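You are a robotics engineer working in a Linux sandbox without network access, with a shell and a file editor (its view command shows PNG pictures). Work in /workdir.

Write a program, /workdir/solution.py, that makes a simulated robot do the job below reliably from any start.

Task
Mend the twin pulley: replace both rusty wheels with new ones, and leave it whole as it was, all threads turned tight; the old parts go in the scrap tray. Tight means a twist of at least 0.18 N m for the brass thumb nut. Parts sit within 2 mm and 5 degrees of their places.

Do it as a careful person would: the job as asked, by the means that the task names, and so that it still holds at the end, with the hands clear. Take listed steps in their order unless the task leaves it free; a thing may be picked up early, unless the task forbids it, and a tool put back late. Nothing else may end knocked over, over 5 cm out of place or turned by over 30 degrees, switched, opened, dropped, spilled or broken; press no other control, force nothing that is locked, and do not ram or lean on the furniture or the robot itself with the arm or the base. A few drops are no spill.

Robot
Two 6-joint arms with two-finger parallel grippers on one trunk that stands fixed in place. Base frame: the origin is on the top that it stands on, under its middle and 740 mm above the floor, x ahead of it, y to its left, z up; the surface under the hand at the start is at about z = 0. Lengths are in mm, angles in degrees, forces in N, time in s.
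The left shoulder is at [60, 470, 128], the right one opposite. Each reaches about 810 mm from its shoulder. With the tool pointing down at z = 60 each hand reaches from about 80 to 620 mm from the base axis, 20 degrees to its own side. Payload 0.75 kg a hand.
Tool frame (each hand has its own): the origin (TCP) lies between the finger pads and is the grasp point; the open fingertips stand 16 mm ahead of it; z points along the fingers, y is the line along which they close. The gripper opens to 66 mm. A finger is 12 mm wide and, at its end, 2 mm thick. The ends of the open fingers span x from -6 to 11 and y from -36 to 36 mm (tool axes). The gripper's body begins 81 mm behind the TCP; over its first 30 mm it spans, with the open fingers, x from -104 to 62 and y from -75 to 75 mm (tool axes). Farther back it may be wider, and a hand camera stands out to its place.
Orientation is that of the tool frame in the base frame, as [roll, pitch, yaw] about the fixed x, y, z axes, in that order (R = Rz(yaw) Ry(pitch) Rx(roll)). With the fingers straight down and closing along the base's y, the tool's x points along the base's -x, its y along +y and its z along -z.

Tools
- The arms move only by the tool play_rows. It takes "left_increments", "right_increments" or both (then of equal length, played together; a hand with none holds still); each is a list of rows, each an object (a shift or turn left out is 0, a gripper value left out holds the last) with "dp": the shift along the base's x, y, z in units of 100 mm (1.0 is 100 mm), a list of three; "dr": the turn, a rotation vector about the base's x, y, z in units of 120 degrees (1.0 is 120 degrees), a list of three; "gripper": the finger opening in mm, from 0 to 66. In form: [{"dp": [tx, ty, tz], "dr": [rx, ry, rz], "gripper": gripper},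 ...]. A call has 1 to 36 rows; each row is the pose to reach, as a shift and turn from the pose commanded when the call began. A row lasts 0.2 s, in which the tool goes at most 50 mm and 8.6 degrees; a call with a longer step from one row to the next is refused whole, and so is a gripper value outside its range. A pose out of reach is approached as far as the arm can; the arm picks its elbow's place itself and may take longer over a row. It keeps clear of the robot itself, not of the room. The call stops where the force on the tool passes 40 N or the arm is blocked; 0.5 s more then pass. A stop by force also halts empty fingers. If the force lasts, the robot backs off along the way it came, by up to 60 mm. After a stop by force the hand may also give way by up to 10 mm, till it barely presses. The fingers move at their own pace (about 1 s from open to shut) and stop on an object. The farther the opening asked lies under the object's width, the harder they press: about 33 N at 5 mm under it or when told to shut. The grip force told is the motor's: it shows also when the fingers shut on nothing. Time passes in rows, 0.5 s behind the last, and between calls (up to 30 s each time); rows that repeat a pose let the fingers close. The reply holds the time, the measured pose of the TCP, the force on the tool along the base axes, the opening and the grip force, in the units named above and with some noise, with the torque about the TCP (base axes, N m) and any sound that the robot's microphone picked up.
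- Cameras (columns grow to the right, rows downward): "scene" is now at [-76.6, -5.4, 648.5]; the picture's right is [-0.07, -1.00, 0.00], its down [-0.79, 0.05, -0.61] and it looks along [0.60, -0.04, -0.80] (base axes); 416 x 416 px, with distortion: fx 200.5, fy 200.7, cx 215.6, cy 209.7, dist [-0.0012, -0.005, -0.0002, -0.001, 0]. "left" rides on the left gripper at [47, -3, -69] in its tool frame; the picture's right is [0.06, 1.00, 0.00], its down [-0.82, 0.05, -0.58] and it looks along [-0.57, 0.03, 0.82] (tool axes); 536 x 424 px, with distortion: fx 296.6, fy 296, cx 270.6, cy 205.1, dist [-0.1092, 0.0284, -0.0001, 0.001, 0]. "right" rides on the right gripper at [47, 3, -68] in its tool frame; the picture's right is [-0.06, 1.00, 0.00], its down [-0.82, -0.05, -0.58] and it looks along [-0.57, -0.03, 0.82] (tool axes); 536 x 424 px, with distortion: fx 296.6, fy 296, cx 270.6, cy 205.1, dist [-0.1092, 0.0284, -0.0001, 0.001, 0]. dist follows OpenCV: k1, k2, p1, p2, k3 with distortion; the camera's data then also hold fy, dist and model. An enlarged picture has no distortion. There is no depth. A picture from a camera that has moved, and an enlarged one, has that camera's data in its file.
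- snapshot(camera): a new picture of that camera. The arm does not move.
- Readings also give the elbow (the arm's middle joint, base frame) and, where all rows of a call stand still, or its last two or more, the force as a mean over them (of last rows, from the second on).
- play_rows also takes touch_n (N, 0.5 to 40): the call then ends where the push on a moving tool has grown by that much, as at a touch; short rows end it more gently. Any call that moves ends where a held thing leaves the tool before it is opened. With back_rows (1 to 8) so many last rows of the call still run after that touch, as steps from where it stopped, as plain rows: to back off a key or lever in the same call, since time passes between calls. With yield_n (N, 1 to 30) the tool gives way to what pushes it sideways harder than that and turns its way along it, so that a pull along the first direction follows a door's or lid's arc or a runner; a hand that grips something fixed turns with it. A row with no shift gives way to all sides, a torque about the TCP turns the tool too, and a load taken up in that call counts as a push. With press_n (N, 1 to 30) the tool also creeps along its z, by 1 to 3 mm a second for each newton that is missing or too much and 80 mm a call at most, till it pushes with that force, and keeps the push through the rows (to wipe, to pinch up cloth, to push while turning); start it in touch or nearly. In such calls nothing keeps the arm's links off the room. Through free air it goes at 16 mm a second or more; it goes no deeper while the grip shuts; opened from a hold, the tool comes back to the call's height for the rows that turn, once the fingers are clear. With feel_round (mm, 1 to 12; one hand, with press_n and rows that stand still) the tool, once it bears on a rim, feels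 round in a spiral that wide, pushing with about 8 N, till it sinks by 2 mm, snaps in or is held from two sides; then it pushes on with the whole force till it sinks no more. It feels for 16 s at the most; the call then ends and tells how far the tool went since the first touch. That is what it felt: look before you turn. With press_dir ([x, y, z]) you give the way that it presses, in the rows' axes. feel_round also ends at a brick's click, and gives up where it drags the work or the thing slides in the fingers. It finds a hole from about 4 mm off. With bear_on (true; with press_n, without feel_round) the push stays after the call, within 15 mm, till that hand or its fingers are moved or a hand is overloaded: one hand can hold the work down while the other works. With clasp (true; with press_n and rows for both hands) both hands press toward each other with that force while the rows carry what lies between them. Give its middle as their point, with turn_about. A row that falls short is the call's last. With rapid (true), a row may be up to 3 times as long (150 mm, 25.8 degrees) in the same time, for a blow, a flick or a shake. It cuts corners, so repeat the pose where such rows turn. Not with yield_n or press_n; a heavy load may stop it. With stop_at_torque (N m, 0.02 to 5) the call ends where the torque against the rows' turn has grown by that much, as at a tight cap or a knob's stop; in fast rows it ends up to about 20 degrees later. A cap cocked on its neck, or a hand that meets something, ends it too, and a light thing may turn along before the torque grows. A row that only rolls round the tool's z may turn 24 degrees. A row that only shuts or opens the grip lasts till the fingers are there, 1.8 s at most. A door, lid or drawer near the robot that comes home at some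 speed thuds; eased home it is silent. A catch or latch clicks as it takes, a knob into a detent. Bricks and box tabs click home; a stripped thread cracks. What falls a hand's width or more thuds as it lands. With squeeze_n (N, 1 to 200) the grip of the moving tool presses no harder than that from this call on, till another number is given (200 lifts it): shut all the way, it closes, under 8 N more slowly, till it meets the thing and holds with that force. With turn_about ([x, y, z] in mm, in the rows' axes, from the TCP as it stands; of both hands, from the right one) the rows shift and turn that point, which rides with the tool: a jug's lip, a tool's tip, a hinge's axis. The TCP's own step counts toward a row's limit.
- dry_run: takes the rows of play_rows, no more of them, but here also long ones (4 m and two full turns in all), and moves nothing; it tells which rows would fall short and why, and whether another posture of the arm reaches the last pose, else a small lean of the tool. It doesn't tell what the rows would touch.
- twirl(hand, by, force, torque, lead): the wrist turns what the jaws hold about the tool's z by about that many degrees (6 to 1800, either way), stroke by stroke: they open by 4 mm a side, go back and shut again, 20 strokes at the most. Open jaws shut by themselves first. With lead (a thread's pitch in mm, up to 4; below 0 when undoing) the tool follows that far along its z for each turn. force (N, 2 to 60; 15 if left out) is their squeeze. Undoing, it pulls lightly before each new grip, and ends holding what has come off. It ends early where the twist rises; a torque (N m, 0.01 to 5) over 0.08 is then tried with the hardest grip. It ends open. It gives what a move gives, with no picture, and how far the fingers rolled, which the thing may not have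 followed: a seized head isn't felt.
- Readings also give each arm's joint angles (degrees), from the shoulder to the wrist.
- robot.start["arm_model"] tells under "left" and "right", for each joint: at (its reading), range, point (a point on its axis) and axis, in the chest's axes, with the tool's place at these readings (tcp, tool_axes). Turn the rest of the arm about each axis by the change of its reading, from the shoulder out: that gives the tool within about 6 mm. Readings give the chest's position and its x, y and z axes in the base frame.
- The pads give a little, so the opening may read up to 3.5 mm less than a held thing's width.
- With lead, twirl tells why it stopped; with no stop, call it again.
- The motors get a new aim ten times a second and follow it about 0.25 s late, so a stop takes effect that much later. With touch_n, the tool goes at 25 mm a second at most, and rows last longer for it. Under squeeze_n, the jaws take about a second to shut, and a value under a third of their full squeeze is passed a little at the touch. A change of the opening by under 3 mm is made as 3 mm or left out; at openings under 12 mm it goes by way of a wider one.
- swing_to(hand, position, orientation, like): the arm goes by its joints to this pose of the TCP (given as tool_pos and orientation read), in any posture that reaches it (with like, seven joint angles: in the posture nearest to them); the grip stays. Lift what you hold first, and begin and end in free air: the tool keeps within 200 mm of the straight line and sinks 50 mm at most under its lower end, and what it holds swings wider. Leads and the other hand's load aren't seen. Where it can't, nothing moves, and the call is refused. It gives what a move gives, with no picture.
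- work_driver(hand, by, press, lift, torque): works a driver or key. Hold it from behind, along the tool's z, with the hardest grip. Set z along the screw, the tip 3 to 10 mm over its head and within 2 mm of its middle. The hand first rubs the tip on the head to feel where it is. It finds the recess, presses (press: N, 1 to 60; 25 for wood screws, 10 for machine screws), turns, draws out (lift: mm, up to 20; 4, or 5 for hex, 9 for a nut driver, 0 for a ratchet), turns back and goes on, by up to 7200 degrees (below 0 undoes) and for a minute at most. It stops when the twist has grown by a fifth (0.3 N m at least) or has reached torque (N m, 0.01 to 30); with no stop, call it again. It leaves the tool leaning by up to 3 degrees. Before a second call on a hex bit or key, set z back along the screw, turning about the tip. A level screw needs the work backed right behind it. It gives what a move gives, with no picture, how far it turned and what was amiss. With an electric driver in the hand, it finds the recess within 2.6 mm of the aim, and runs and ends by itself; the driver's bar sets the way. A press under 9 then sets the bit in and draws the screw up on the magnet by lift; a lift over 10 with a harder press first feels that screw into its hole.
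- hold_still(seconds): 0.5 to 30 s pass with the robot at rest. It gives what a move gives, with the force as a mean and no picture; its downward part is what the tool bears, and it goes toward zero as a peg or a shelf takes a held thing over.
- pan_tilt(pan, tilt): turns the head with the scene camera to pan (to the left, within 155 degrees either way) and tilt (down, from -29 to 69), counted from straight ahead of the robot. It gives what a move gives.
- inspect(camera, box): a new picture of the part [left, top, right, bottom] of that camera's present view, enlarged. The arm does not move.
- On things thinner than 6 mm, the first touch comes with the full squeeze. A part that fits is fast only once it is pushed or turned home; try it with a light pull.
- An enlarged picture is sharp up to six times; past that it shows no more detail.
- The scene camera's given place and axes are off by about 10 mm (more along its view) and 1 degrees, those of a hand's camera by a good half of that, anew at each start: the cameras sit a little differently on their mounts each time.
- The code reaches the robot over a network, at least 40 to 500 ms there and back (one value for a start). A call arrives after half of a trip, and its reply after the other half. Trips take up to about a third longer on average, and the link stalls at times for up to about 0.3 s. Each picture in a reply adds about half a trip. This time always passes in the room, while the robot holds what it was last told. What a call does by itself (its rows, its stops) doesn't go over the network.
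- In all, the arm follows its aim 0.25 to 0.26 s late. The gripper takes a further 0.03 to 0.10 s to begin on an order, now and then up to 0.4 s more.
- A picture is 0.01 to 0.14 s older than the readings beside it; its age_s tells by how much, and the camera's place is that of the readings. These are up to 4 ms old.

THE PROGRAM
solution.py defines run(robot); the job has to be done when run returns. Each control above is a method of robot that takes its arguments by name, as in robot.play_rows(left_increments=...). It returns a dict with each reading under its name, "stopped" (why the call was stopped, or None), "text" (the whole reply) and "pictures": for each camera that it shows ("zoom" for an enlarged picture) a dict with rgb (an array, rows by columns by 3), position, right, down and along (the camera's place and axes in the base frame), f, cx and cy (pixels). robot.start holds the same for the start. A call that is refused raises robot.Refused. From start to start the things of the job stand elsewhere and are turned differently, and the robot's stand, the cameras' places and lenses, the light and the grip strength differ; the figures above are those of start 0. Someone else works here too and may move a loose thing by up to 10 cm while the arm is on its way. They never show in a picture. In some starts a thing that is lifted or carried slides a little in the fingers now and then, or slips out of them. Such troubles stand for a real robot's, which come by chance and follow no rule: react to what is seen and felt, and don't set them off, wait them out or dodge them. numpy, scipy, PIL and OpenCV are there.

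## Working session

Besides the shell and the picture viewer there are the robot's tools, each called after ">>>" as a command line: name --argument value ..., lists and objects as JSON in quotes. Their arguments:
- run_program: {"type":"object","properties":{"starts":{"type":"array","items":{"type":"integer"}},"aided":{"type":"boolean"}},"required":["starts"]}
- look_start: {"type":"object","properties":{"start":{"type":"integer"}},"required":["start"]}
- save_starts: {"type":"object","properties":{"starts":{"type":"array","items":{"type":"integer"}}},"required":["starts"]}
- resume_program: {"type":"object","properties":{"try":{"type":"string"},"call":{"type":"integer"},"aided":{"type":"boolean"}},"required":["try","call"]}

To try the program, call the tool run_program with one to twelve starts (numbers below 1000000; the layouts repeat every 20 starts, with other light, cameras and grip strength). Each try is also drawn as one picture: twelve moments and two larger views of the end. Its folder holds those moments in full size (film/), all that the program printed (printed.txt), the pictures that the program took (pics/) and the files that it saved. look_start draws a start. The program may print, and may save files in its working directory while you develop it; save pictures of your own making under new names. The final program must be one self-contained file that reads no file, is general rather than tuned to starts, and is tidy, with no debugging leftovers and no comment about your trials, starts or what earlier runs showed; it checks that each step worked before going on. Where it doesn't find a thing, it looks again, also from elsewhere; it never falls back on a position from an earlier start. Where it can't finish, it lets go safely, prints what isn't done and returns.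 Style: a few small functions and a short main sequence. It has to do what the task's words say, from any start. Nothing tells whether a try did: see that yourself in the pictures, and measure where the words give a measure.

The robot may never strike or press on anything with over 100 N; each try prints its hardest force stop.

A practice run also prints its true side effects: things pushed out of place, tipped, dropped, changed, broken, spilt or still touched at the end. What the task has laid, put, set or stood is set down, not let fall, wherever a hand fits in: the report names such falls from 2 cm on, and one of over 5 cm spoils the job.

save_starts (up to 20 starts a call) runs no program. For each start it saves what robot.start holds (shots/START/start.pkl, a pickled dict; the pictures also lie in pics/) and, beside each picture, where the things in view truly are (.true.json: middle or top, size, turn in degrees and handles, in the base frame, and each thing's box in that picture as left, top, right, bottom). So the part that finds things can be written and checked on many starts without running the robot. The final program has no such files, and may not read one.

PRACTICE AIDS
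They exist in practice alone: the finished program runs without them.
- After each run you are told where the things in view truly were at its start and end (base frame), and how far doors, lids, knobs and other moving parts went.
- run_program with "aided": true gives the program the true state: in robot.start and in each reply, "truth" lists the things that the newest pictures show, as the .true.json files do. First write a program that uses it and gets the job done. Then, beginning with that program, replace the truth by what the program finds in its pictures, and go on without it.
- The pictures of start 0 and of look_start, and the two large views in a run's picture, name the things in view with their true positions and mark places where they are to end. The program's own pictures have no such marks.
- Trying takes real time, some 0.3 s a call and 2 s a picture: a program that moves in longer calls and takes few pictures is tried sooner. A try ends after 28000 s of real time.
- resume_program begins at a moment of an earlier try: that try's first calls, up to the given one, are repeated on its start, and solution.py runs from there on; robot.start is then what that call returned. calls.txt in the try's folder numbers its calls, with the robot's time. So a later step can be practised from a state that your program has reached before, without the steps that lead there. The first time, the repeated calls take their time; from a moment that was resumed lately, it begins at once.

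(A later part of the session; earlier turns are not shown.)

View /workdir/runs/036_start2085/film.png

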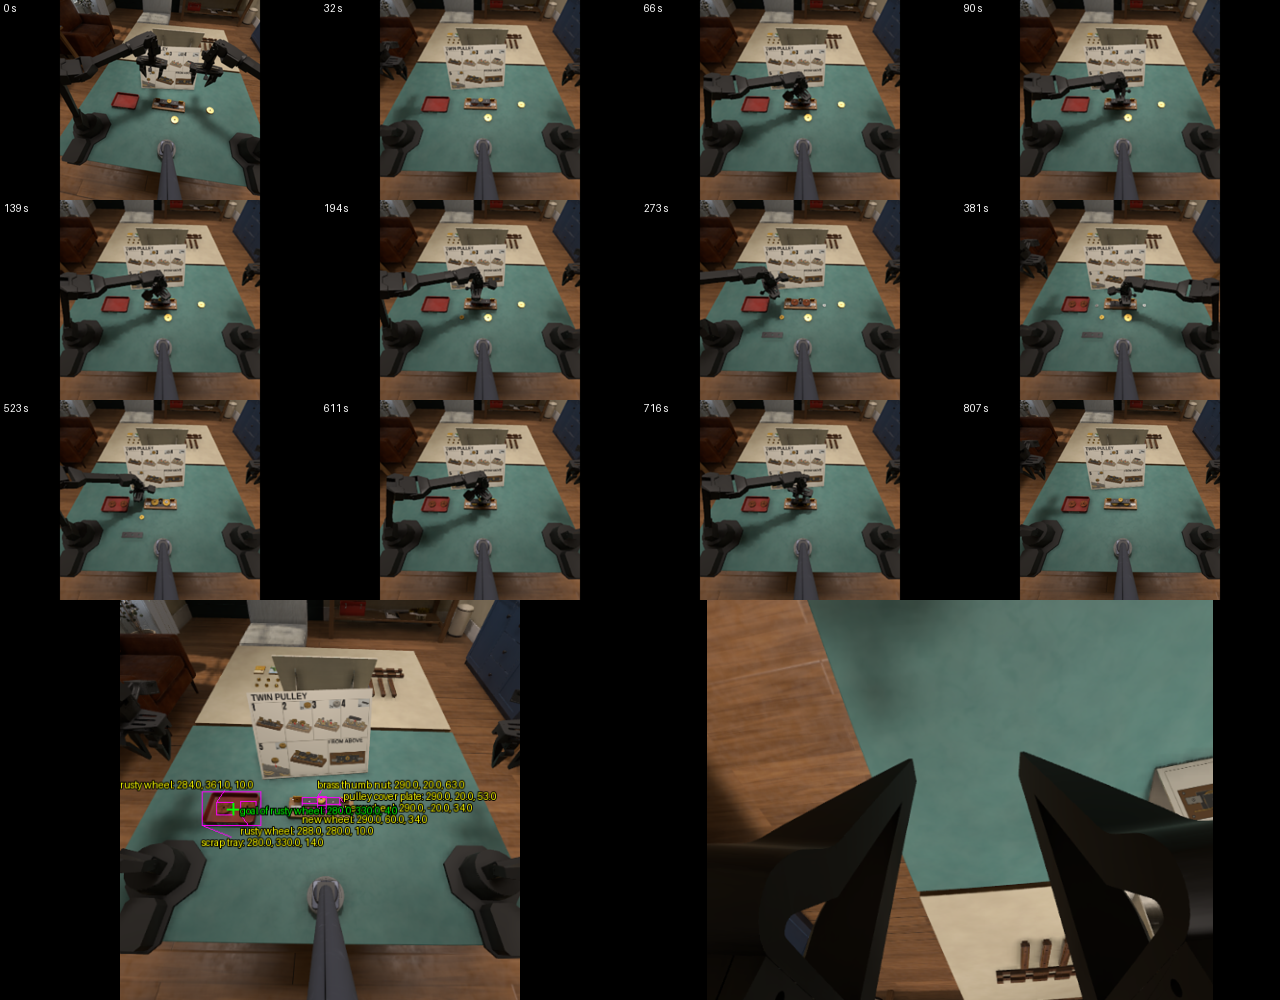

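```bash
cd /workdir; for s in 2021 2043 2085 2127 2106; do echo == $s; cat runs/036_start$s/printed.txt; ls runs/036_start$s; done; ls runs/036_start2085/film; cat dev/brief.py
```

```text
== 2021
the brass thumb nut is tightened with 0.40 N m
calls.txt
film
film.png
pics
printed.txt
solution.py
== 2043
the left arm was unable to get there
the left arm was unable to get there
the left arm was unable to get there
the left arm was unable to get there
the steel collar slipped in the right hand
the brass thumb nut is tightened with 0.33 N m
calls.txt
film
film.png
pics
printed.txt
solution.py
== 2085
the steel collar slipped in the right hand
the steel collar is no longer under the hand
the brass thumb nut is tightened with 0.36 N m
calls.txt
film
film.png
pics
printed.txt
solution.py
== 2127
the left camera does not make out its fingers
the left camera does not make out its fingers
the left camera does not make out its fingers
the brass thumb nut is tightened with 0.36 N m
calls.txt
film
film.png
pics
printed.txt
solution.py
== 2106
the new wheel slipped in the right hand
the brass thumb nut is tightened with 0.41 N m
calls.txt
film
film.png
pics
printed.txt
solution.py
00_0s.png
01_32s.png
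02_66s.png
03_90s.png
04_139s.png
05_194s.png
06_273s.png
07_381s.png
08_523s.png
09_611s.png
10_716s.png
11_807s.png
import sys,glob,re
f=glob.glob('/workdir/runs/'+sys.argv[1]+'*')[0]+'/say.txt'; lo,hi=int(sys.argv[2]),int(sys.argv[3]); allv=len(sys.argv)>4
for l in open(f):
    m=re.match(r'\[(\d+)\]',l)
    if not m or not lo<=int(m[1])<=hi: continue
    if '~ frame' in l and not allv and float(l.split()[3])>0.7: continue
    if '~ held' in l and not allv and float(l.split()[3])>0.7: continue
    l=l.replace('; the commanded pose is now the measured one','').replace(' (the readings are from after the stop)','').replace('the force on the tool passed its limit','FORCE').replace('brass thumb ','')
    print(re.sub(r'\[ ','[',re.sub(r' +',' ',l.strip()))[:150])
```

```bash
cd /workdir && sed -n 1,520p solution.py
```

```text
"""Mend the twin pulley: take it apart, swap the rusty wheels for new ones and build it up again.

Poses are 4 x 4 matrices in mm and degrees.  The joint readings are only roughly true, so every fine move is
guided by a hand camera: edge models of the fingers, the pulley and the parts are fitted to its pictures.
"""
from contextlib import suppress
from dataclasses import dataclass
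from itertools import product

import cv2
import numpy as np
from numpy.linalg import inv, norm
from scipy.spatial.transform import Rotation


class Trouble(Exception):
    """A step did not work."""


# ---------------------------------------------------------------- poses

def pose(p=(0, 0, 0), turn=np.eye(3)):
    T = np.eye(4)
    T[:3, :3], T[:3, 3] = turn, p
    return T


def spin(vector):
    return Rotation.from_rotvec(vector, degrees=True).as_matrix()


def rotvec(turn):
    return Rotation.from_matrix(turn).as_rotvec(degrees=True)


def heading(yaw):
    return np.array([np.cos(np.radians(yaw)), np.sin(np.radians(yaw))])


def upright(p, yaw=0.0):
    return pose(p, spin([0, 0, yaw]))


def leaning(p, yaw, lean):
    """A pose whose z axis leans the way that yaw points."""
    return upright(p, yaw) @ pose(turn=spin([0, lean, 0]))


def raised(T, dz):
    return pose((0, 0, dz)) @ T


def apply(T, points):
    return np.asarray(points, float) @ T[:3, :3].T + T[:3, 3]


def yaw_of(T):
    return np.degrees(np.arctan2(T[1, 0], T[0, 0]))


def tilt_of(T):
    return np.degrees(np.arccos(np.clip(abs(T[2, 2]), 0, 1)))


def on_edge(T):
    return tilt_of(T) > 65


def pitch_of(T, facing):
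    """How far the z axis leans the way that facing points."""
    ahead, _, up = T[:3, 2] @ spin([0, 0, facing])
    return np.degrees(np.arctan2(ahead, up))


def wrapped(angle, period=360):
    return (angle + period / 2) % period - period / 2


def between(A, B, share):
    turn = rotvec(B[:3, :3] @ A[:3, :3].T)
    return pose(A[:3, 3] + share * (B[:3, 3] - A[:3, 3]), spin(share * turn) @ A[:3, :3])


# ---------------------------------------------------------------- shapes

def line(a, b, count):
    """Samples of a straight edge: rows of point and direction."""
    a, b = np.array(a, float), np.array(b, float)
    share = np.arange(1, count + 1)[:, None] / (count + 1)
    return np.c_[a + share * (b - a), np.tile((b - a) / norm(b - a), (count, 1))]


def ring(radius, z, count, x=0.0, y=0.0):
    angle = (np.arange(count) + 0.5) * 2 * np.pi / count
    c, s = np.cos(angle), np.sin(angle)
    return np.c_[x + radius * c, y + radius * s, z + 0 * c, -s, c, 0 * c]


def outline(box, step, posts=0):
    """The top edges of a box (x0, x1, y0, y1, z0, z1), and its upright edges down to a depth of posts."""
    x0, x1, y0, y1, _, z = box
    corners = np.array([(x0, y0, z), (x1, y0, z), (x1, y1, z), (x0, y1, z)])
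    edges = [line(a, b, int(norm(b - a) / step)) for a, b in zip(corners, np.roll(corners, 1, 0))]
    return np.vstack(edges + [line(a, a - (0, 0, posts), int(posts / step)) for a in corners if posts])


@dataclass(eq=False)
class Shape:
    """Edges to look for, and the boxes and upright drums (x, y, radius, z0, z1) that hide edges."""
    edges: np.ndarray
    size: tuple
    boxes: tuple = ()
    drums: tuple = ()

    @property
    def round(self):
        return self.size[0] == self.size[1]

    def posed(self, middle, yaw, pitch):
        return leaning(middle, yaw, pitch) @ pose((0, 0, -self.size[2] / 2))

    def half_height(self, place):
        return abs(place[2, :3]) @ self.size / 2

    def resting(self, spot, yaw, pitch):
        """Its pose when it touches a level surface with its middle over that spot."""
        place = self.posed(spot, yaw, pitch)
        return raised(place, self.half_height(place))

    def looks(self, place):
        """The shape to look for at that pose: of a disc on its edge only the tread shows well."""
        if not on_edge(place):
            return self
        _, _, radius, z0, z1 = self.drums[0]
        rims = np.vstack([ring(radius, z, 60) for z in (z0, z1)])
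        return Shape(rims[rims[:, :2] @ place[2, :2] > 0.4 * radius], self.size, drums=self.drums)

    def tread(self):
        """What a disc on its edge covers, seen from above."""
        length, width = 0.9 * self.size[0], self.size[2]
        return Shape(None, (length, width, length / 2), ((-length / 2, length / 2, -width / 2, width / 2, 0, 1),))

    def gap(self, place, xy, level=-np.inf):
        """How far these points lie, seen from above, from all of the shape that stands higher than level."""
        local, level = (xy - place[:2, 3]) @ spin([0, 0, yaw_of(place)])[:2, :2], level - place[2, 3]
        outside = [np.maximum(box[0:4:2] - local, local - box[1:4:2]) for box in self.boxes]
        gaps = [norm(way.clip(0), axis=-1) + way.max(-1).clip(None, 0) for way in outside]
        gaps += [norm(local - (x, y), axis=-1) - radius for x, y, radius, _, _ in self.drums]
        tops = [solid[-1] for solid in self.boxes + self.drums]
        return np.min([np.where(top > level, gap, 1000) for top, gap in zip(tops, gaps)], axis=0)

    def hides(self, eye, points, skin=0.4):
        """Which of these points it hides from the eye, all given in its own frame."""
        way = np.where(abs(eye - points) < 1e-9, 1e-9, eye - points)
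        hit = np.zeros(len(points), bool)
        for box in self.boxes:
            t0, t1 = (np.array(box[0::2]) + skin - points) / way, (np.array(box[1::2]) - skin - points) / way
            hit |= np.minimum(t0, t1).max(1).clip(0) < np.maximum(t0, t1).min(1).clip(None, 1)
        for x, y, radius, z0, z1 in self.drums:
            off, run = points[:, :2] - (x, y), (way[:, :2] ** 2).sum(1)
            mid = -(off * way[:, :2]).sum(1) / run
            half = np.sqrt((mid ** 2 - ((off ** 2).sum(1) - (radius - skin) ** 2) / run).clip(0))
            t0, t1 = (z0 + skin - points[:, 2]) / way[:, 2], (z1 - skin - points[:, 2]) / way[:, 2]
            enters, leaves = np.maximum(mid - half, np.minimum(t0, t1)), np.minimum(mid + half, np.maximum(t0, t1))
            hit |= enters.clip(0) < leaves.clip(None, 1)
        return hit


def frame_shape():
    """The pulley's fixed frame: board, base plate, clamps, brass tabs, two pins and the threaded stud."""
    board, base = (-40, 39.7, -114.8, 114.8, 0, 20), (-26, 16.5, -75, 75, 20, 26.2)
    clamps = [(-17.9, -0.2, y, y + 35.7, 26, 29.3) for y in (-104.9, 69.2)]
    tabs = [(18.1, 21.9, y0, y1, 20, 56.6) for y0, y1 in ((-97.9, -65.4), (-13.9, 13.9), (65.4, 97.9))]
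    edges = [outline(board, 4), outline(base, 5)]
    edges += [outline(clamp, 2.5) for clamp in clamps] + [outline(tab, 2.5, 22) for tab in tabs]
    drums = [(0, -PIN_Y, 4, 26, PIN_TOP), (0, PIN_Y, 4, 26, PIN_TOP), (0, 0, 8, 26, 49), (0, 0, 4, 49, STUD_TOP)]
    return Shape(np.vstack(edges), (80, 230, 57), (board, base, *clamps, *tabs), tuple(drums))


def disc_shape(drums, rings):
    """A turned part from its drums (radius, z0, z1), the widest first, and its round edges (radius, z)."""
    radius, _, height = drums[0]
    edges = [ring(r, z, int(12 + 3 * r)) for r, z in rings]
    return Shape(np.vstack(edges), (2 * radius, 2 * radius, height), drums=tuple((0, 0, *drum) for drum in drums))


def cover_shape():
    box = (-62, 62, -16.5, 16.5, 0, 8)
    holes = [ring(4.2, 8, 20, x) for x in (-PIN_Y, 0, PIN_Y)]
    return Shape(np.vstack([outline(box, 2.5), *holes]), (124, 33, 8), (box,))


def covered_frame_shape():
    box = (-16.5, 16.5, -62, 62, 49, 57)
    holes = [ring(4.2, 57, 20, 0, y) for y in (-PIN_Y, PIN_Y)]
    edges = [FRAME.edges, outline(box, 3), outline(box[:5] + (49,), 5), *holes]
    return Shape(np.vstack(edges), FRAME.size, (*FRAME.boxes, box), FRAME.drums)


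def tray_shape():
    rim = [line((-75, y, 28), (75, y, 28), 36) for y in (-60, 60)]
    rim += [line((x, -50, 28), (x, 50, 28), 30) for x in (-85, 85)]
    walls = [(-85, 85, y, y + 5, 0, 28) for y in (-60, 55)] + [(x, x + 5, -60, 60, 0, 28) for x in (-85, 80)]
    return Shape(np.vstack(rim), (170, 120, 28), ((-85, 85, -60, 60, 0, TRAY_FLOOR), *walls))


def finger_corners(opening, side):
    """Outline of one finger as the hand camera sees it, in the tool frame: outer edge, tip, inner edge."""
    corners = np.array([(13.7, 12.6, -9), (8.7, 1.6, 16), (8.7, 0, 16), (-1.1, 0, 15.9), (-17.3, 4.5, -29.1)])
    return (corners + (0, opening / 2 - 0.05, 0)) * (1, side, 1)


def finger_hull(opening):
    """Points round both fingers, from their tips up, and a little way that they shut, in the tool frame."""
    return [(x, side * (opening / 2 + out), TIP - up) for up in (0, 8, 18, 30, 45) for side in (-1, 1)
            for x in (-1.1 - 0.36 * up, 3.8, 8.7 + 0.2 * up) for out in (-5, 0, 1.6 + 0.44 * up)]


def finger_shape(opening):
    both = [finger_corners(opening, side) for side in (-1, 1)]
    return Shape(np.vstack([line(c[i], c[i + 1], n) for c in both for i, n in ((0, 16), (2, 10), (3, 20))]), ())


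PIN_Y, PIN_TOP, STUD_TOP, TRAY_FLOOR, TIP = 40.0, 57.0, 67.0, 4.0, 16.0
FRAME, COVER, TRAY = frame_shape(), cover_shape(), tray_shape()
COVERED_FRAME = covered_frame_shape()
WHEEL = disc_shape([(25, 0, 12)], [(25, 12), (25, 0), (19, 12), (4.2, 12)])
COLLAR = disc_shape([(11, 0, 8)], [(11, 8), (4.3, 8)])
NUT = disc_shape([(15, 3, 14), (9, 0, 3)], [(14.15, 14), (4.35, 14), (14.15, 3), (9, 0), (4.35, 0)])


# ---------------------------------------------------------------- pictures

def paint(mask, pixels):
    cv2.fillConvexPoly(mask, cv2.convexHull(pixels.astype(np.int32)), 1)


def sample(image, pixels):
    return cv2.remap(image, pixels.astype(np.float32), None, cv2.INTER_LINEAR, borderMode=cv2.BORDER_REPLICATE)


class View:
    """One picture with its camera.  T is the camera's pose; blind marks the pixels that the fingers cover, and
    known those that a search passes over."""
    PAD = 120

    def __init__(self, picture):
        self.rgb = np.asarray(picture["rgb"], np.float32)
        u, _, v = np.linalg.svd(np.array([picture[k] for k in ("right", "down", "along")], float).T)
        self.T = pose(picture["position"], u @ v)
        self.f = np.array([picture["f"], picture.get("fy", picture["f"])])
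        self.c = np.array([picture["cx"], picture["cy"]])
        self.dist = np.array(picture.get("dist", np.zeros(5)), float)
        self.size = np.array(self.rgb.shape[1::-1])
        self.tone = cv2.GaussianBlur(16 * np.sqrt(self.rgb + 6), (0, 0), 0.8)
        self.blind, self.known = np.zeros((2, *self.rgb.shape[:2]), np.uint8)
        self.edge_maps = None

    def project(self, points):
        """Pixels of points given in the camera's frame."""
        x, y = np.moveaxis(points[..., :2] / points[..., 2:].clip(1), -1, 0)
        k1, k2, p1, p2 = self.dist[:4]
        r = np.minimum(x * x + y * y, 2.0)
        gain = 1 + k1 * r + k2 * r * r
        return self.c + self.f * np.stack([x * gain + 2 * p1 * x * y + p2 * (r + 2 * x * x),
                                           y * gain + 2 * p2 * x * y + p1 * (r + 2 * y * y)], -1)

    def shows(self, pixels):
        index = pixels.clip(0, self.size - 1).astype(int)
        return (pixels > 3).all(-1) & (pixels < self.size - 4).all(-1) & (self.blind[index[..., 1], index[..., 0]] == 0)

    def trace(self, T, edges):
        """Pixels of the edge samples of a thing whose pose in the camera's frame is T, and their normals."""
        pixels = self.project(apply(T, edges[:, :3]))
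        way = self.project(apply(T, edges[:, :3] + 0.1 * edges[:, 3:])) - pixels
        return pixels, way[:, ::-1] * (-1, 1) / (norm(way, axis=1, keepdims=True) + 1e-12)

    def visible(self, shape, T, blockers):
        """The edge samples in sight; blockers are pairs of shape and pose in the camera's frame."""
        points = apply(T, shape.edges[:, :3])
        keep = self.shows(self.project(points))
        for other, place in [(shape, T), *blockers]:
            back = inv(place)
            keep &= ~other.hides(back[:3, 3], apply(back, points), 0.4 if other is shape else -0.7)
        return shape.edges[keep]

    def faces(self, shape, T, blockers):
        """Whether a flat thing's face is turned to the camera and mostly in sight."""
        exposed = np.sum(~shape.hides(inv(T)[:3, 3], shape.edges[:, :3]))
        square_on = abs(T[:3, 2] @ T[:3, 3]) / norm(T[:3, 3])
        return square_on > 0.57 and len(self.visible(shape, T, blockers)) > 0.5 * exposed

    def cross(self, pixels, normals, reach):
        """Distance along each normal to the likeliest edge, and that edge's contrast."""
        steps = np.arange(-reach - 1, reach + 1.01, 0.5)
        profile = 0
        for aside in range(-2, 3):
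            at = (pixels + aside * normals[:, ::-1] * (1, -1))[:, None] + steps[:, None] * normals[:, None]
            profile += sample(self.tone, at) / 5
        slope, steps = norm(profile[:, 2:] - profile[:, :-2], axis=2), steps[2:-2]
        before, mid, after = slope[:, :-2], slope[:, 1:-1], slope[:, 2:]
        score = ((mid > before) & (mid >= after)) * np.sqrt(mid) * np.exp(-0.8 * (steps / reach) ** 2)
        best = np.arange(len(pixels)), score.argmax(1)
        fine = 0.25 * (before - after)[best] / np.minimum((before - 2 * mid + after)[best], -1e-6)
        return steps[best[1]] + fine.clip(-0.5, 0.5), mid[best] * (score[best] > 0)

    def fit(self, shape, guess, doubt, blockers=(), start=None):
        """Pose in the camera's frame that lays the shape's edges on the picture's, and the share that then agree.
        doubt tells how far off the guess may be: mm and degrees along and about the shape's own axes."""
        T, prior = guess if start is None else start, np.diag(1 / np.array(doubt, float) ** 2)
        for reach in (10, 6, 4, 3, 2):
            edges = self.visible(shape, T, blockers)
            if len(edges) < 12:
                return guess, 0.0
            pixels, normals = self.trace(T, edges)
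            gap, contrast = self.cross(pixels, normals, reach)
            nudged = [self.project(apply(T @ pose(d[:3], spin(d[3:])), edges[:, :3])) for d in 0.01 * np.eye(6)]
            slope = np.stack([((p - pixels) * normals).sum(1) / 0.01 for p in nudged], 1)
            gone = inv(guess) @ T
            gone, step = np.r_[gone[:3, 3], rotvec(gone[:3, :3])], np.zeros(6)
            for width in (reach / 2, reach / 3, *[reach / 5] * 4):
                weight = (contrast / 10).clip(0, 1) / (1 + ((gap - slope @ step) / width) ** 2) / (reach / 2) ** 2
                step = np.linalg.solve(slope.T * weight @ slope + prior, slope.T * weight @ gap - prior @ gone)
            T = T @ pose(step[:3], spin(step[3:]))
        return T, float(np.mean((abs(gap - slope @ step) < 1) & (contrast > 3)))

    def seek(self, shape, T, span, blockers=()):
        """The shift of up to span pixels at which the shape's edges meet the most contrast, with its score."""
        if self.edge_maps is None:
            gx, gy = cv2.Sobel(self.tone, -1, 1, 0) / 4, cv2.Sobel(self.tone, -1, 0, 1) / 4
            across = np.float32([norm(gx * np.cos(a) + gy * np.sin(a), axis=2) for a in np.arange(12) * np.pi / 12])
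            maps = np.sqrt((across - np.roll(across, 6, axis=0) - 1).clip(0, 25)) * (self.blind + self.known == 0)
            self.edge_maps = [np.pad(cv2.GaussianBlur(m, (0, 0), 1.5), self.PAD) for m in maps]
        pixels, normals = self.trace(T, self.visible(shape, T, blockers))
        bins = np.round(np.arctan2(normals[:, 1], normals[:, 0]) * 12 / np.pi).astype(int) % 12
        score = np.zeros((2 * span + 1,) * 2, np.float32)
        for (u, v), k in zip(np.round(pixels).astype(int) + self.PAD, bins):
            score += self.edge_maps[k][v - span:v + span + 1, u - span:u + span + 1]
        return np.array(np.unravel_index(score.argmax(), score.shape)[::-1]) - span, score.max() / max(len(pixels), 12)

    def search(self, shape, guess, doubt, span, turns=((0, 0, 0),), scales=(1,), tries=3, blockers=()):
        """Fits, the best first, for a guess that may be off by span pixels, by these turns and by these scales."""
        fits, starts = [self.fit(shape, guess, doubt, blockers)], []
        for turn in turns if fits[0][1] < 0.85 else ():
            for scale in scales:
                T = pose((scale - 1) * guess[:3, 3]) @ guess @ pose(turn=spin(turn))
                shift, score = self.seek(shape, T, span, blockers)
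                depth = np.median(apply(T, shape.edges[:, :3])[:, 2])
                starts.append((score, pose((*(shift * depth / self.f), 0)) @ T))
        fits += [self.fit(shape, guess, doubt, blockers, T) for _, T in sorted(starts, key=lambda s: -s[0])[:tries]]
        return sorted(fits, key=lambda fit: -fit[1])


class Plan:
    """Pictures redrawn as a map of the table: rows run along x, columns along y.  The mat is blue-green, so
    all that is warmer in colour stands on it.  The robot's own mast is left out."""
    CELL = 3.0
    GRID = np.stack(np.meshgrid(np.arange(-150, 680, CELL), np.arange(-720, 640, CELL), indexing="ij"), -1)

    def __init__(self, views, level=8.0):
        self.seen, self.colour = np.zeros(self.GRID.shape[:2], bool), np.zeros((*self.GRID.shape[:2], 3), np.float32)
        for view in views:
            points = apply(inv(view.T), np.insert(self.GRID, 2, level, axis=-1))
            pixels = view.project(points)
            seen = view.shows(pixels) & (points[..., 2] > 10)
            self.colour[seen] = np.log(sample(cv2.GaussianBlur(view.rgb, (0, 0), 1.0) + 6, pixels)[seen])
            self.seen |= seen
        self.seen &= (self.GRID[..., 0] > 55) | (abs(self.GRID[..., 1]) > 65)
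        warmth = self.colour[..., 0] - self.colour[..., 1]
        warmth -= np.percentile(warmth[self.seen], 25)
        self.filled = ((warmth - 0.09) / 0.12).clip(0, 1) * self.seen
        self.red = ((warmth - 0.7) / 0.2).clip(0, 1) * self.seen

    def novelty(self, earlier):
        """For each cell, how much a small patch round it differs from an earlier map by the same camera."""
        near = np.ones((3, 3), np.uint8)
        colour = self.colour - np.median((self.colour - earlier.colour)[self.seen], axis=0)
        change = np.maximum(colour - cv2.dilate(earlier.colour, near), cv2.erode(earlier.colour, near) - colour).max(-1)
        new = ((change - 0.06) / 0.1).clip(0, 1) * self.seen * earlier.seen
        return cv2.GaussianBlur(new, (0, 0), 2.5) - cv2.GaussianBlur(new, (0, 0), 10)

    @classmethod
    def cells(cls, xy):
        index = np.clip((xy - cls.GRID[0, 0]) / cls.CELL, 0, np.array(cls.GRID.shape[:2]) - 1).astype(int)
        return index[..., 0], index[..., 1]

    def match(self, layer, shape, yaw):
        """For each cell, how well the shape's footprint stands out there in the layer: 1 is perfect."""
        rim, skip = 5 + 0.1 * shape.size[1], 0.3 * shape.size[2]
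        steps = np.arange(-int(max(shape.size) / 3.5 + 3), int(max(shape.size) / 3.5 + 3) + 1) * self.CELL
        gap = shape.gap(upright((0, 0, 0), yaw), np.stack(np.meshgrid(steps, steps, indexing="ij"), -1))
        means = []
        for kernel, layer in ((gap < -1, layer), ((gap > skip) & (gap < skip + rim), self.filled)):
            kernel = (kernel / kernel.sum()).astype(np.float32)
            total, seen = (cv2.filter2D(np.float32(image), -1, kernel, borderType=cv2.BORDER_CONSTANT)
                           for image in (layer, self.seen))
            means.append(np.where(seen > 0.5, total / seen.clip(0.1), np.nan))
        return np.nan_to_num(means[0] - means[1], nan=-1.0)

    def find(self, shape, red=False, yaw=0.0, bonus=0.0):
        """Likely places of a thing, the best first; yaw tells its two ends apart."""
        layer = self.red if red else self.filled * (1 - 0.7 * self.red)
        yaws = [yaw] if shape.round else yaw + np.arange(-90, 90, 3.0)
        scores = np.array([self.match(layer, shape, a) for a in yaws])
        best, places = scores.max(0) + bonus, []
        while best.max() > 0.45 and len(places) < 4:
            cell = np.unravel_index(best.argmax(), best.shape)
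            places.append(upright((*self.GRID[cell], 0), yaws[scores[:, cell[0], cell[1]].argmax()]))
            best[shape.gap(places[-1], self.GRID) < shape.size[1] / 2 - 6] = 0
        return places


# ---------------------------------------------------------------- the arms

JOINTS = [0, 1, 3, 4, 5, 6]
DEAD_BAND, DEAD_BAND_PER_MM = np.array([0.24, 0.17, 0.3, 0.11, 0.13, 0.3]), np.array([0, 12, 6, 0, 0, 0]) / 1e4
HOVER, WIDE_OPEN, REACH, ELBOW_ROOM = 112.0, 66.0, 565.0, 135.0
LEANING_GAIN, WRIST = 100.0, (0, 0, -200)


def pointing_down(p, yaw=0.0):
    """A tool pose with the fingers down; yaw is the way that the hand camera faces."""
    return pose(p, spin([0, 0, yaw]) @ np.diag([-1.0, 1.0, -1.0]))


class Chain:
    """Kinematics of one arm."""

    def __init__(self, start, name):
        model, chest = start["arm_model"][name], np.array(start["chest position"])
        self.at, self.range = np.array(model["at"])[JOINTS], np.array(model["range"], float)[JOINTS]
        self.range[5] = -np.inf, np.inf
        self.points = np.array(model["point"])[JOINTS] + chest
        self.axes = np.array([a / norm(a) for a in np.array(model["axis"])[JOINTS]])
        u, _, v = np.linalg.svd(np.array(model["tool_axes"]).T)
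        self.tool = pose(np.array(model["tcp"]) + chest, u @ v)

    def forward(self, angles):
        """The tool's pose, and how it shifts and turns per degree of each joint."""
        T, axes, points = np.eye(4), [], []
        for axis, point, turn in zip(self.axes, self.points, spin(self.axes * (angles - self.at)[:, None])):
            axes.append(T[:3, :3] @ axis)
            points.append(apply(T, point))
            T = T @ pose(point - turn @ point, turn)
        T = T @ self.tool
        return T, np.c_[np.radians(np.cross(axes, T[:3, 3] - points)), axes].T

    def solve(self, T, angles):
        """Joint angles near the given ones for a tool pose, or as close to it as the arm gets."""
        for _ in range(40):
            now, jacobian = self.forward(angles)
            miss = np.r_[T[:3, 3] - now[:3, 3], rotvec(T[:3, :3] @ now[:3, :3].T)]
            if abs(miss).max() < 0.003:
                break
            step = np.linalg.solve(jacobian.T @ jacobian + 0.003 * np.eye(6), jacobian.T @ miss)
            angles = np.clip(angles + step * min(1, 15 / abs(step).max()), *self.range.T)
        return angles


class Hand:
    """One arm with its gripper and camera.  Poses given and returned are true ones, as far as they are known:
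    shift and bend correct the readings, lead is how far each joint's command is ahead of the joint, and room is
    a map of the distance to tall things."""

    def __init__(self, robot, name, room):
        self.robot, self.name, self.side, self.room = robot, name, 1 if name == "left" else -1, room
        self.chain = Chain(robot.start, name)
        self.shoulder = self.chain.points[1, :2]
        self.stated_mount = self.mount = inv(self.chain.tool) @ View(robot.start["pictures"][name]).T
        self.shift, self.bend, self.lead = np.zeros(3), np.zeros(6), np.zeros(6)
        self.part, self.held, self.width = None, np.eye(4), 0.0
        self.read(robot.start)
        self.command = self.chain.solve(pointing_down(self.tool[:3, 3]), self.angles)

    def read(self, reply):
        name = self.name
        turn = Rotation.from_euler("xyz", reply[name + "_orientation"], degrees=True).as_matrix()
        angles = np.array(reply[name + "_joint angles"])[JOINTS]
        self.angles = self.chain.solve(pose(reply[name + "_tool_pos"], turn), angles)
        self.opening, self.squeeze = reply[name + "_grip_width"], reply[name + "_gripper_force"]
        self.push, self.twist = reply[name + "_force"][2], reply[name + "_ft_torque"][2]

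    @property
    def tool(self):
        return pose(self.shift) @ self.chain.forward(self.angles + self.bend)[0]

    @property
    def load(self):
        """The pose of the held part, or of the tool if it is empty."""
        return self.tool @ self.held

    @property
    def pitch(self):
        """How far the held part is from lying face up while the fingers point down."""
        return pitch_of(pointing_down((0, 0, 0)) @ self.held, 0)

    @property
    def grips(self):
        """Whether the fingers still press on what they took."""
        return self.opening > self.width - 4 and self.squeeze > 3

    def angles_for(self, T, near):
        return self.chain.solve(pose(-self.shift) @ T, near + self.bend) - self.bend

    def distance(self, xy):
        return norm(xy - self.shift[:2] - self.shoulder, axis=-1)

    def reaches(self, xy, stretch=0.0):
        """Whether the fingers get to these points of the table without meeting the mast or the shoulder."""
        past_mast = (xy[..., 0] > 115) | (self.side * xy[..., 1] > -20) & (norm(xy, axis=-1) > 75)
        return past_mast & (self.distance(xy) > 125) & (self.distance(xy) < REACH + stretch)

    def bearing(self, xy):
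        way = xy - self.shift[:2] - self.shoulder
        return np.degrees(np.arctan2(way[1], way[0]))

    def rates(self):
        """How the load shifts per degree of each joint."""
        T, jacobian = self.chain.forward(self.angles + self.bend)
        return jacobian[:3] + np.radians(np.cross(jacobian[3:].T, T[:3, :3] @ self.held[:3, 3])).T
```

```bash
cd /workdir && sed -n 520,900p solution.py
```

```text
        return jacobian[:3] + np.radians(np.cross(jacobian[3:].T, T[:3, :3] @ self.held[:3, 3])).T

    def above(self, T, height):
        """The pose from which a dip by this height ends at T."""
        pivot = pose(self.chain.points[1] + self.shift)
        x, y = (T - pivot)[:2, 3]
        return pivot @ pose(turn=spin(np.degrees(height / (x * x + y * y)) * np.array([y, -x, 0]))) @ inv(pivot) @ T

    def correct(self, camera):
        """Take this as the camera's true pose at the present readings."""
        tool = camera @ inv(self.mount)
        for _ in range(3):
            T, jacobian = self.chain.forward(self.angles + self.bend)
            self.bend[3:] += np.linalg.solve(jacobian[3:, 3:], rotvec(tool[:3, :3] @ T[:3, :3].T))
        self.shift = tool[:3, 3] - self.chain.forward(self.angles + self.bend)[0][:3, 3]

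    def look(self):
        """A picture from the hand's camera; it also shows how a held part lies in the fingers."""
        view = View(self.robot.snapshot(camera=self.name)["pictures"][self.name])
        angles = self.chain.solve(view.T @ inv(self.stated_mount), self.angles)
        self.angles, self.lead = angles, self.lead + self.angles - angles
        view.T = self.tool @ self.mount
        for side in (-1, 1):
            pixels = view.project(apply(inv(self.mount), finger_corners(self.opening, side)))
            pixels[[0, 4]] += 4 * (pixels[[0, 4]] - pixels[[1, 3]])
            paint(view.blind, pixels)
        view.blind = cv2.dilate(view.blind, np.ones((9, 9), np.uint8))
        if self.part:
            shape = self.part.shape.looks(self.part.place)
            T, agree = view.search(shape, inv(self.mount) @ self.held, (3, 1, 2, 1, 2.5, 1), 35)[0]
            if agree > 0.45:
                self.held = self.mount @ T
        return view

    def calibrate(self):
        """Find how the camera sits on the hand from where it sees the fingers."""
        view = View(self.robot.snapshot(camera=self.name)["pictures"][self.name])
        T, agree = view.search(finger_shape(self.opening), inv(self.stated_mount), (10, 10, 10, 0.5, 0.5, 0.5), 90,
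                               scales=np.arange(0.7, 1.5, 0.03), tries=6)[0]
        if agree > 0.88:
            self.mount = inv(T)
        return agree > 0.88

    def play(self, steps, opening=None, **options):
        """Play rows that change the joints' commands by these steps, each counted from the present command."""
        commands = self.command + np.array(steps)
        for first in range(0, len(steps), 36):
            start, came_from = self.chain.forward(self.command)[0], self.load
            slack = self.command - self.angles - self.lead
            poses = [self.chain.forward(command)[0] for command in commands[first:first + 36]]
            rows = [{"dp": list((T - start)[:3, 3] / 100), "dr": list(rotvec(T[:3, :3] @ start[:3, :3].T) / 120)}
                    for T in poses]
            if opening is not None:
                rows[0]["gripper"] = float(opening)
            reply = self.robot.play_rows(**{self.name + "_increments": rows}, **options)
            self.read(reply)
            self.command = commands[first + len(rows) - 1]
            self.lead = self.command - self.angles - slack
            if reply["stopped"] or "out of reach" in reply["text"]:
                self.command, self.lead = self.angles, np.zeros(6)
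            if self.part and self.part.state != "seated" and not self.grips:
                self.lose(came_from)
            if reply["stopped"] or norm((self.chain.forward(self.angles)[0] - poses[-1])[:3, 3]) > 40:
                raise Trouble(f"the {self.name} arm was {reply['stopped'] or 'unable to get there'}")

    def lose(self, came_from):
        """Deal with a part that has turned in the fingers or left them, a little way back from where they stopped."""
        part, self.part = self.part, None
        with suppress(Trouble):
            self.play([np.zeros(6)] * 5)
        way = (came_from - self.load)[:2, 3]
        xy = self.load[:2, 3] + way * 40 / max(40, norm(way))
        part.state, part.place = "lost", upright((*xy, 0), yaw_of(self.load))
        self.width = max(8, self.opening)
        self.part, self.held = (part, self.held) if self.grips else (None, np.eye(4))
        if self.part and self.opening < 0.6 * part.shape.size[1]:
            self.hold_edgewise(part, part.shape.size[1] - 10)
        raise Trouble(f"the {part.name} slipped in the {self.name} hand")

    def drive(self, path, pressing=False, **options):
        """Take the joints through these angles.  Each command leads its joint by the dead band of its friction;
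        a greater lead, which presses on something, is kept only if asked for."""
        steps, lead, angles, easing = [], self.lead, self.angles, 0 if pressing else 1
        band = DEAD_BAND + DEAD_BAND_PER_MM * norm(self.chain.forward(path[-1])[0][:2, 3] - self.shoulder)
        for target in path:
            least, most = np.minimum(-band, lead + easing), np.maximum(band, lead - easing)
            lead = np.clip(lead + 4 * (target - angles), least, most)
            steps.append(target - self.angles + lead - self.lead)
            angles = target
        self.play(steps, **options)
        if not pressing:
            self.lead = (self.lead.clip(-band, band) + lead) / 2

    def detour(self, start, goal, shares):
        """Sideways shifts from the straight line between two points that keep the gripper away from tall things."""
        run = goal - start
        sizes = np.array(list(product(np.linspace(-0.5, 0.5, 41), np.linspace(-0.15, 0.15, 7)))) * (norm(run) > 50)
        shifts = (sizes @ np.sin(np.pi * np.outer((1, 2), shares)))[..., None] * (-run[1], run[0])
        xy = start + shares[:, None] * run + shifts
        wanting = (ELBOW_ROOM - self.room[Plan.cells(xy)]).clip(0) + (self.distance(xy) - REACH).clip(0)
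        return shifts[(wanting ** 3 / 50 + 0.1 * norm(shifts, axis=-1) ** 2).sum(1).argmin()]

    def move(self, goal, pace=None, **options):
        """Take the tool to the goal at up to pace mm a row; the wrist rolls the way that it can."""
        start, way, shares = self.tool, [self.angles], np.linspace(0, 1, 17)
        shifts = self.detour(start[:2, 3], goal[:2, 3], shares)
        poses = np.array([pose((*shift, 0)) @ between(start, goal, share) for shift, share in zip(shifts, shares)])
        for T in poses[1:]:
            way.append(self.angles_for(T, way[-1]))
        way, length = np.array(way), norm(np.diff(poses[:, :3, 3], axis=0), axis=1).sum()
        way[:, 5] = np.linspace(way[0, 5], wrapped(way[-1, 5]), len(way))
        turn = abs(way[-1] - way[0])[[0, 5]].sum() + tilt_of(inv(start) @ goal)
        count = int(1.5 * max(length / (pace or (24 if self.part else 45)), turn / 20)) + 2
        time = np.arange(1, count + 1) / count
        path = np.array([np.interp(time * time * (3 - 2 * time), shares, joint) for joint in way.T]).T
        self.drive(path, rapid=True, **options)

    def carry(self, goal, pace=None):
        self.move(goal @ inv(self.held), pace)

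    def nudge(self, aside=(0, 0), down=0.0, pressing=True):
        """Shift the load a little, sideways by the wrist and down by the shoulder: a joint on its own goes
        exactly where several would stick and slip."""
        rates, step = self.rates(), np.zeros(6)
        step[3:5], step[1] = np.linalg.solve(rates[:2, 3:5], aside), -down / rates[2, 1]
        self.drive([self.angles + step / 2, self.angles + step], pressing)

    def feel(self, depth, force=6.0):
        """Dip by depth in small steps, or rise if it is negative; tells whether something resisted on the way."""
        way, goal, free = np.sign(depth), self.load[2, 3] - depth, np.clip(self.push, -3, 3)
        step = self.distance(self.load[:2, 3]) / 110
        for _ in range(int(abs(depth) / step) + 4):
            left = way * (self.load[2, 3] - goal)
            if left < 0.7:
                return False
            self.nudge(down=way * min(left, step))
            if way * (self.push - free) > force:
                break
        self.nudge(pressing=False)
        return True

    def line_up(self, aim, look, gap, tolerance):
        """Hold the load about gap over the pose that aim gives; nudge it till a look shows that a dip ends there.
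        The longer that takes, the less exact it need be."""
        self.carry(self.above(aim(), gap + 2), pace=12)
        for slack in np.linspace(0.3, 2.2, 14).clip(1):
            look()
            height = (self.load - aim())[2, 3]
            goal = self.above(aim(), height)
            miss, askew = (goal - self.load)[:2, 3], norm(rotvec((inv(goal) @ self.load)[:3, :3]))
            if self.push > 22:
                raise Trouble(f"something is in the way of the {self.name} hand")
            if not gap - 2.5 < height < gap + 9 or askew > 2 * slack or norm(miss) > 6:
                self.carry(self.above(aim(), gap + 2))
            elif norm(miss) > tolerance * slack:
                self.nudge(miss, max(0, height - gap - 1), pressing=False)
            else:
                break

    def roll(self, by, pace=22.0):
        """Turn the load about its own axis, counter-clockwise from above, by the wrist alone; a push or pull stays."""
        count, sense = int(abs(by) / pace) + 1, np.sign(self.chain.forward(self.angles)[1][5, 5])
        steps = np.outer(np.arange(1, count + 1) / count, np.eye(6)[5]) * by * sense
        for step in steps:
            drift = pose(self.shift) @ self.chain.forward(self.angles + self.bend + step)[0] @ self.held - self.load
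            step[3:5] = np.linalg.solve(self.rates()[:2, 3:5], -drift[:2, 3])
        self.play(steps, rapid=pace > 8)

    def rise(self, pace=None):
        """Go straight up to the height at which the hand travels."""
        height = min(self.tool[2, 3], self.load[2, 3] + 2 * TIP)
        if height < HOVER - 8:
            self.move(raised(self.tool, HOVER - height), pace)

    def take(self, part, facing):
        """Shut the fingers on a part that lies between them; a fallen wheel must come without the tray's wall."""
        self.play([np.zeros(6)], opening=0)
        excess = 0.1 if part.state == "fallen" and part.shape is WHEEL else 2.5
        if not -5 < self.opening - part.shape.size[1] < excess:
            if part.state == "fallen" and abs(self.opening - part.shape.size[2]) < 1.5:
                self.hold_edgewise(part, part.shape.size[1] - 10)
            else:
                self.play([np.zeros(6)], opening=part.opening)
            part.state = "seated" if part.state == "seated" else "lost"
            raise Trouble(f"the {self.name} hand missed the {part.name}")
        self.part, self.width, self.held = part, self.opening, inv(self.tool) @ part.squared(facing)
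        self.held[1, 3] = 0

    def hold_edgewise(self, part, overhang):
        """Note that a part hangs this far out of the fingers, and is to be set down at a slant to tip onto its face."""
        slant = pose(turn=spin([min(25, 1.3 * overhang), 0, 0]))
        self.part, self.width, self.held = part, self.opening, inv(slant @ pointing_down((3, 0, TIP + overhang)))

    def release(self):
        part, self.part, self.held = self.part, None, np.eye(4)
        self.play([np.zeros(6)], opening=part.opening)


# ---------------------------------------------------------------- the bench and what lies on it

PANS, LEANS, MAST_RADIUS, STEEP = (0, -20, 20), (-42, 38), 35.0, 34.0
BODY = [(x, side * y, -81) for x, y in ((-104, 30), (-70, 50), (-35, 75), (35, 75), (62, 30)) for side in (-1, 1)]


@dataclass(eq=False)
class Part:
    """A thing to handle.  Its place is the middle of its underside; seat is that point in the pulley's frame.
    Its state is seated, held, loose, scrapped, lost, or fallen (found again, and perhaps leaning on something).
    Setbacks counts the troubles with it since it was last taken."""
    name: str
    shape: Shape
    seat: tuple = None
    red: bool = False
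    place: np.ndarray = None
    state: str = "loose"
    setbacks: int = 0

    @property
    def opening(self):
        return min(WIDE_OPEN, self.shape.size[1] + (11 if self.state == "fallen" else 17))

    @property
    def middle(self):
        return apply(self.place, (0, 0, self.shape.size[2] / 2))

    @property
    def elusive(self):
        """Whether it is lost, and a search for it has to try harder and make do with a poor match."""
        return self.state == "lost" and self.setbacks > 1

    def askew(self, facing):
        """How far it has to turn for fingers that face this way to shut squarely on it."""
        return np.degrees(np.arcsin(min(1, abs(self.place[:2, 2] @ heading(facing + 90)))))

    def squared(self, facing):
        """Its pose once fingers that face this way have shut on it."""
        return self.shape.posed(self.middle, facing, pitch_of(self.place, facing))

    def grasp(self, facing, lean=0):
        """The tool's pose for holding it in the middle of the pads; the cover is held clear of a brass tab."""
        seated = self.state == "seated"
        along, ahead, depth = {COVER: (-25, 0, 2), COLLAR: (0, 3.7, 2), NUT: (0, 2 if seated else 3, 2.5),
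                               WHEEL: (0, 3, 1 if seated else 4), TRAY: (0, 0, 0)}[self.shape]
        spot = apply(self.squared(facing), (along, 0, self.shape.size[2] / 2))
        return leaning(spot, facing, lean) @ pointing_down((ahead, 0, TIP - depth - tilt_of(self.place) / 25))

    def lookout(self, facing, back=0):
        """The tool's pose at travelling height from which the hand camera sees all of it."""
        lost = self.state == "lost"
        ahead, height = min(-20 * lost - back, 20 - self.shape.size[0] / 2), HOVER + 25 * (lost or self.shape is TRAY)
        return upright((*self.place[:2, 3], 0), facing) @ pointing_down((ahead, 0, height))

    def doubts(self, guess):
        """How far from a guess a look may find it: the doubt, span, turns, scales and tries of a search."""
        yaws, turn = ((0,), 0.1) if self.shape.round else (range(-15, 16, 5), 15)
        if on_edge(guess):
            return (3, 10, 10, 12, 2, 0.1), 35, [(yaw, 0, 0) for yaw in (-12, 0, 12)], (1,), 3
        if self.state != "lost":
            doubt = (25, 25, 10, 8, 8, turn) if self.state == "fallen" else (25, 25, 5, 1, 1, turn)
            return doubt, 70, [(0, 0, yaw) for yaw in yaws], (0.95, 1, 1.05), 3
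        leans = [(0, 0)] + [by * heading(way) for by in (16, 33, 50) for way in range(0, 360, 45)]
        turns = [(*lean, 2.5 * yaw) for lean in leans for yaw in yaws]
        return (60, 60, 30, 15, 15, 3 * turn), 100, turns, (1, 0.91, 0.82, 0.74), 16


class Bench:
    """What is known of the table: the pulley, the tray, the parts, and where there is room."""

    def __init__(self, robot):
        self.robot, self.parts, self.looks = robot, [], 0
        self.room_high = norm(Plan.GRID * np.where(Plan.GRID[..., :1] < 0, (0, 1), 1), axis=-1) - MAST_RADIUS
        self.hands = [Hand(robot, name, self.room_high) for name in ("left", "right")]
        self.pulley = self.tray = self.room_low = self.first_plan = None
        self.scene_error = np.eye(4)

    def rest(self, but=None):
        """Take the hands up and aside."""
        for hand in self.hands:
            home = pointing_down((280, hand.side * 430, 270))
            if hand is not but and norm(hand.tool[:3, 3] - home[:3, 3]) > 50:
                hand.rise()
                hand.move(home)

    def seat(self, part, yaw=90):
        return self.pulley @ upright(part.seat, yaw)

    def travel(self, hand, goal, opening=None):
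        """Take one hand to a pose over the table, or as near as it reaches, with the other out of its way."""
        wrist = apply(goal, WRIST)[:2]
        short = heading(hand.bearing(wrist)) * min(0, REACH + 10 - hand.distance(wrist))
        self.rest(but=hand)
        hand.rise()
        hand.move(pose((*short, 0)) @ goal, opening=None if hand.part else opening)

    def survey(self, pan=0):
        """A map of the table from enlarged pictures of the scene camera."""
        self.rest()
        self.robot.pan_tilt(pan=pan, tilt=58)
        size = np.tile(self.robot.start["pictures"]["scene"]["rgb"].shape[1::-1], 2)
        boxes = [np.int32((u, v, u + 0.34, v + 0.31) * size).tolist() for u in (0, 0.33, 0.66) for v in (0.33, 0.63)]
        views = [View(self.robot.inspect(camera="scene", box=box)["pictures"]["zoom"]) for box in boxes]
        for view in views:
            view.T = inv(self.scene_error) @ view.T
        return Plan(views)

    def overlook(self, hand, xy):
        """A map of the table round a point, from high above it with a hand's camera."""
        shoulder, out = (*(hand.shoulder + hand.shift[:2]), 0), np.clip(hand.distance(xy) - 50, 220, 450)
        self.travel(hand, upright(shoulder, hand.bearing(xy)) @ pointing_down((out, 0, 270)), WIDE_OPEN)
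        return Plan([hand.look()])

    def map_room(self, plan):
        """Distances to all else on the table, for the fingers, and to tall things, for the gripper's body."""
        def distance_to(mask):
            outside, inside = (cv2.distanceTransform(np.uint8(m), cv2.DIST_L2, 5) for m in (mask == 0, mask != 0))
            return (outside - inside) * Plan.CELL

        apart = self.gap(Plan.GRID) > 22
        other = np.uint8(((plan.filled > 0.5) | ~plan.seen) & apart)
        self.room_low = distance_to(cv2.morphologyEx(other, cv2.MORPH_OPEN, np.ones((3, 3), np.uint8)))
        tall = (self.room_low < -30) | np.any([hand.distance(Plan.GRID) < 70 for hand in self.hands], axis=0)
        self.room_high[:] = np.minimum(self.room_high, distance_to(tall))
        self.first_plan, plan.seen = plan, plan.seen & apart

    def others(self, but):
        """The tray and the parts, as far as they lie at known places."""
        things = (self.tray, *self.parts) if self.tray else self.parts
        return [thing for thing in things if thing is not but and thing.state not in ("held", "lost")]

    def twins(self, part):
        return [thing for thing in self.others(part) if thing.shape is part.shape]

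    def gap(self, xy, but=None, level=-np.inf):
        """How far these points lie from what the pulley, the tray and the parts have above that level."""
        gaps = [thing.shape.gap(thing.place, xy, level) for thing in self.others(but)]
        return np.min([FRAME.gap(self.pulley, xy, level), *gaps], axis=0)

    def clearance(self, xy, but=None, level=-np.inf):
        """Like gap, with all else that is on the table."""
        return np.minimum(self.room_low[Plan.cells(xy)], self.gap(xy, but, level))

    def unexplained(self, but=None, near=5, near_tall=50):
        """For the cells of a map: 0 where a hand reaches and no other known thing is near, else -1."""
        in_reach = np.any([hand.reaches(Plan.GRID, LEANING_GAIN) for hand in self.hands], axis=0)
        return -1.0 * ((self.gap(Plan.GRID, but) < near) | (self.room_high < near_tall) | ~in_reach)

    def in_tray(self, part):
        return TRAY.gap(self.tray.place, part.middle[:2]) < -15

    def room(self, tool, opening, part):
        """How far the points round the fingers lie from all but this part, with the tool at that pose.
        To take a thing from the tray they have to be inside its walls."""
        points = apply(tool, finger_hull(opening))
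        xy, z = points[:, :2], points[:, 2]
        room = self.clearance(xy, part, z + 4)
        return np.where(self.in_tray(part) & (z < 32), np.minimum(room, -5 - TRAY.gap(self.tray.place, xy)), room)

    def ease(self, hand, tool, opening, part):
        """How well a tool pose suits a hand: in reach, with room for the fingers and the body, the wrist unrolled."""
        room, body, wrist = self.room(tool, opening, part).clip(-20, 20), apply(tool, BODY), apply(tool, WRIST)[:2]
        xy, z = body[:, :2], body[:, 2]
        above = np.minimum(self.room_high[Plan.cells(xy)], self.gap(xy, part, z - 15)).clip(-10, 25)
        roll = abs(wrapped(yaw_of(tool) + 180 - hand.bearing(tool[:2, 3])))
        strain = roll / 30 + max(0, roll - 140) + max(0, 200 - hand.distance(wrist)) / 3
        return 1.5 * room.min() + room.mean() + above.min() + above.mean() - strain - 200 * (not hand.reaches(wrist, 8))

    def approach(self, hand, part):
        """The way for the hand to face at a part and how far to lean: with ease, its pads square to the part and its
        face in sight.  One that lies face down in the open is taken leaning to the side, which half turns it over."""
        def merit(way):
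            askew, averted = part.askew(way[0]), part.place[2, 2] * part.place[:2, 2] @ heading(way[0])
            awkward = askew + 100 * (askew > STEEP) + 20 * averted + 6 * abs(way[1]) ** 0.5
            return self.ease(hand, part.grasp(*way), part.opening, part) - awkward

        bearing, along = hand.bearing(part.place[:2, 3]), yaw_of(self.pulley)
        if part.state == "seated":
            return min(along - 90, along + 90, key=lambda yaw: abs(wrapped(yaw - bearing))), 0
        if part.state == "loose" and part.place[2, 2] < -0.5:
            return bearing + 90 * hand.side, LEANS[1]
        yaws = np.arange(0, 360, 10) if part.shape.round else yaw_of(part.place) + np.array([0, 180])
        leans = (0,) if part is self.tray or part.state == "held" else (0, -16, -32, 16, 32)
```

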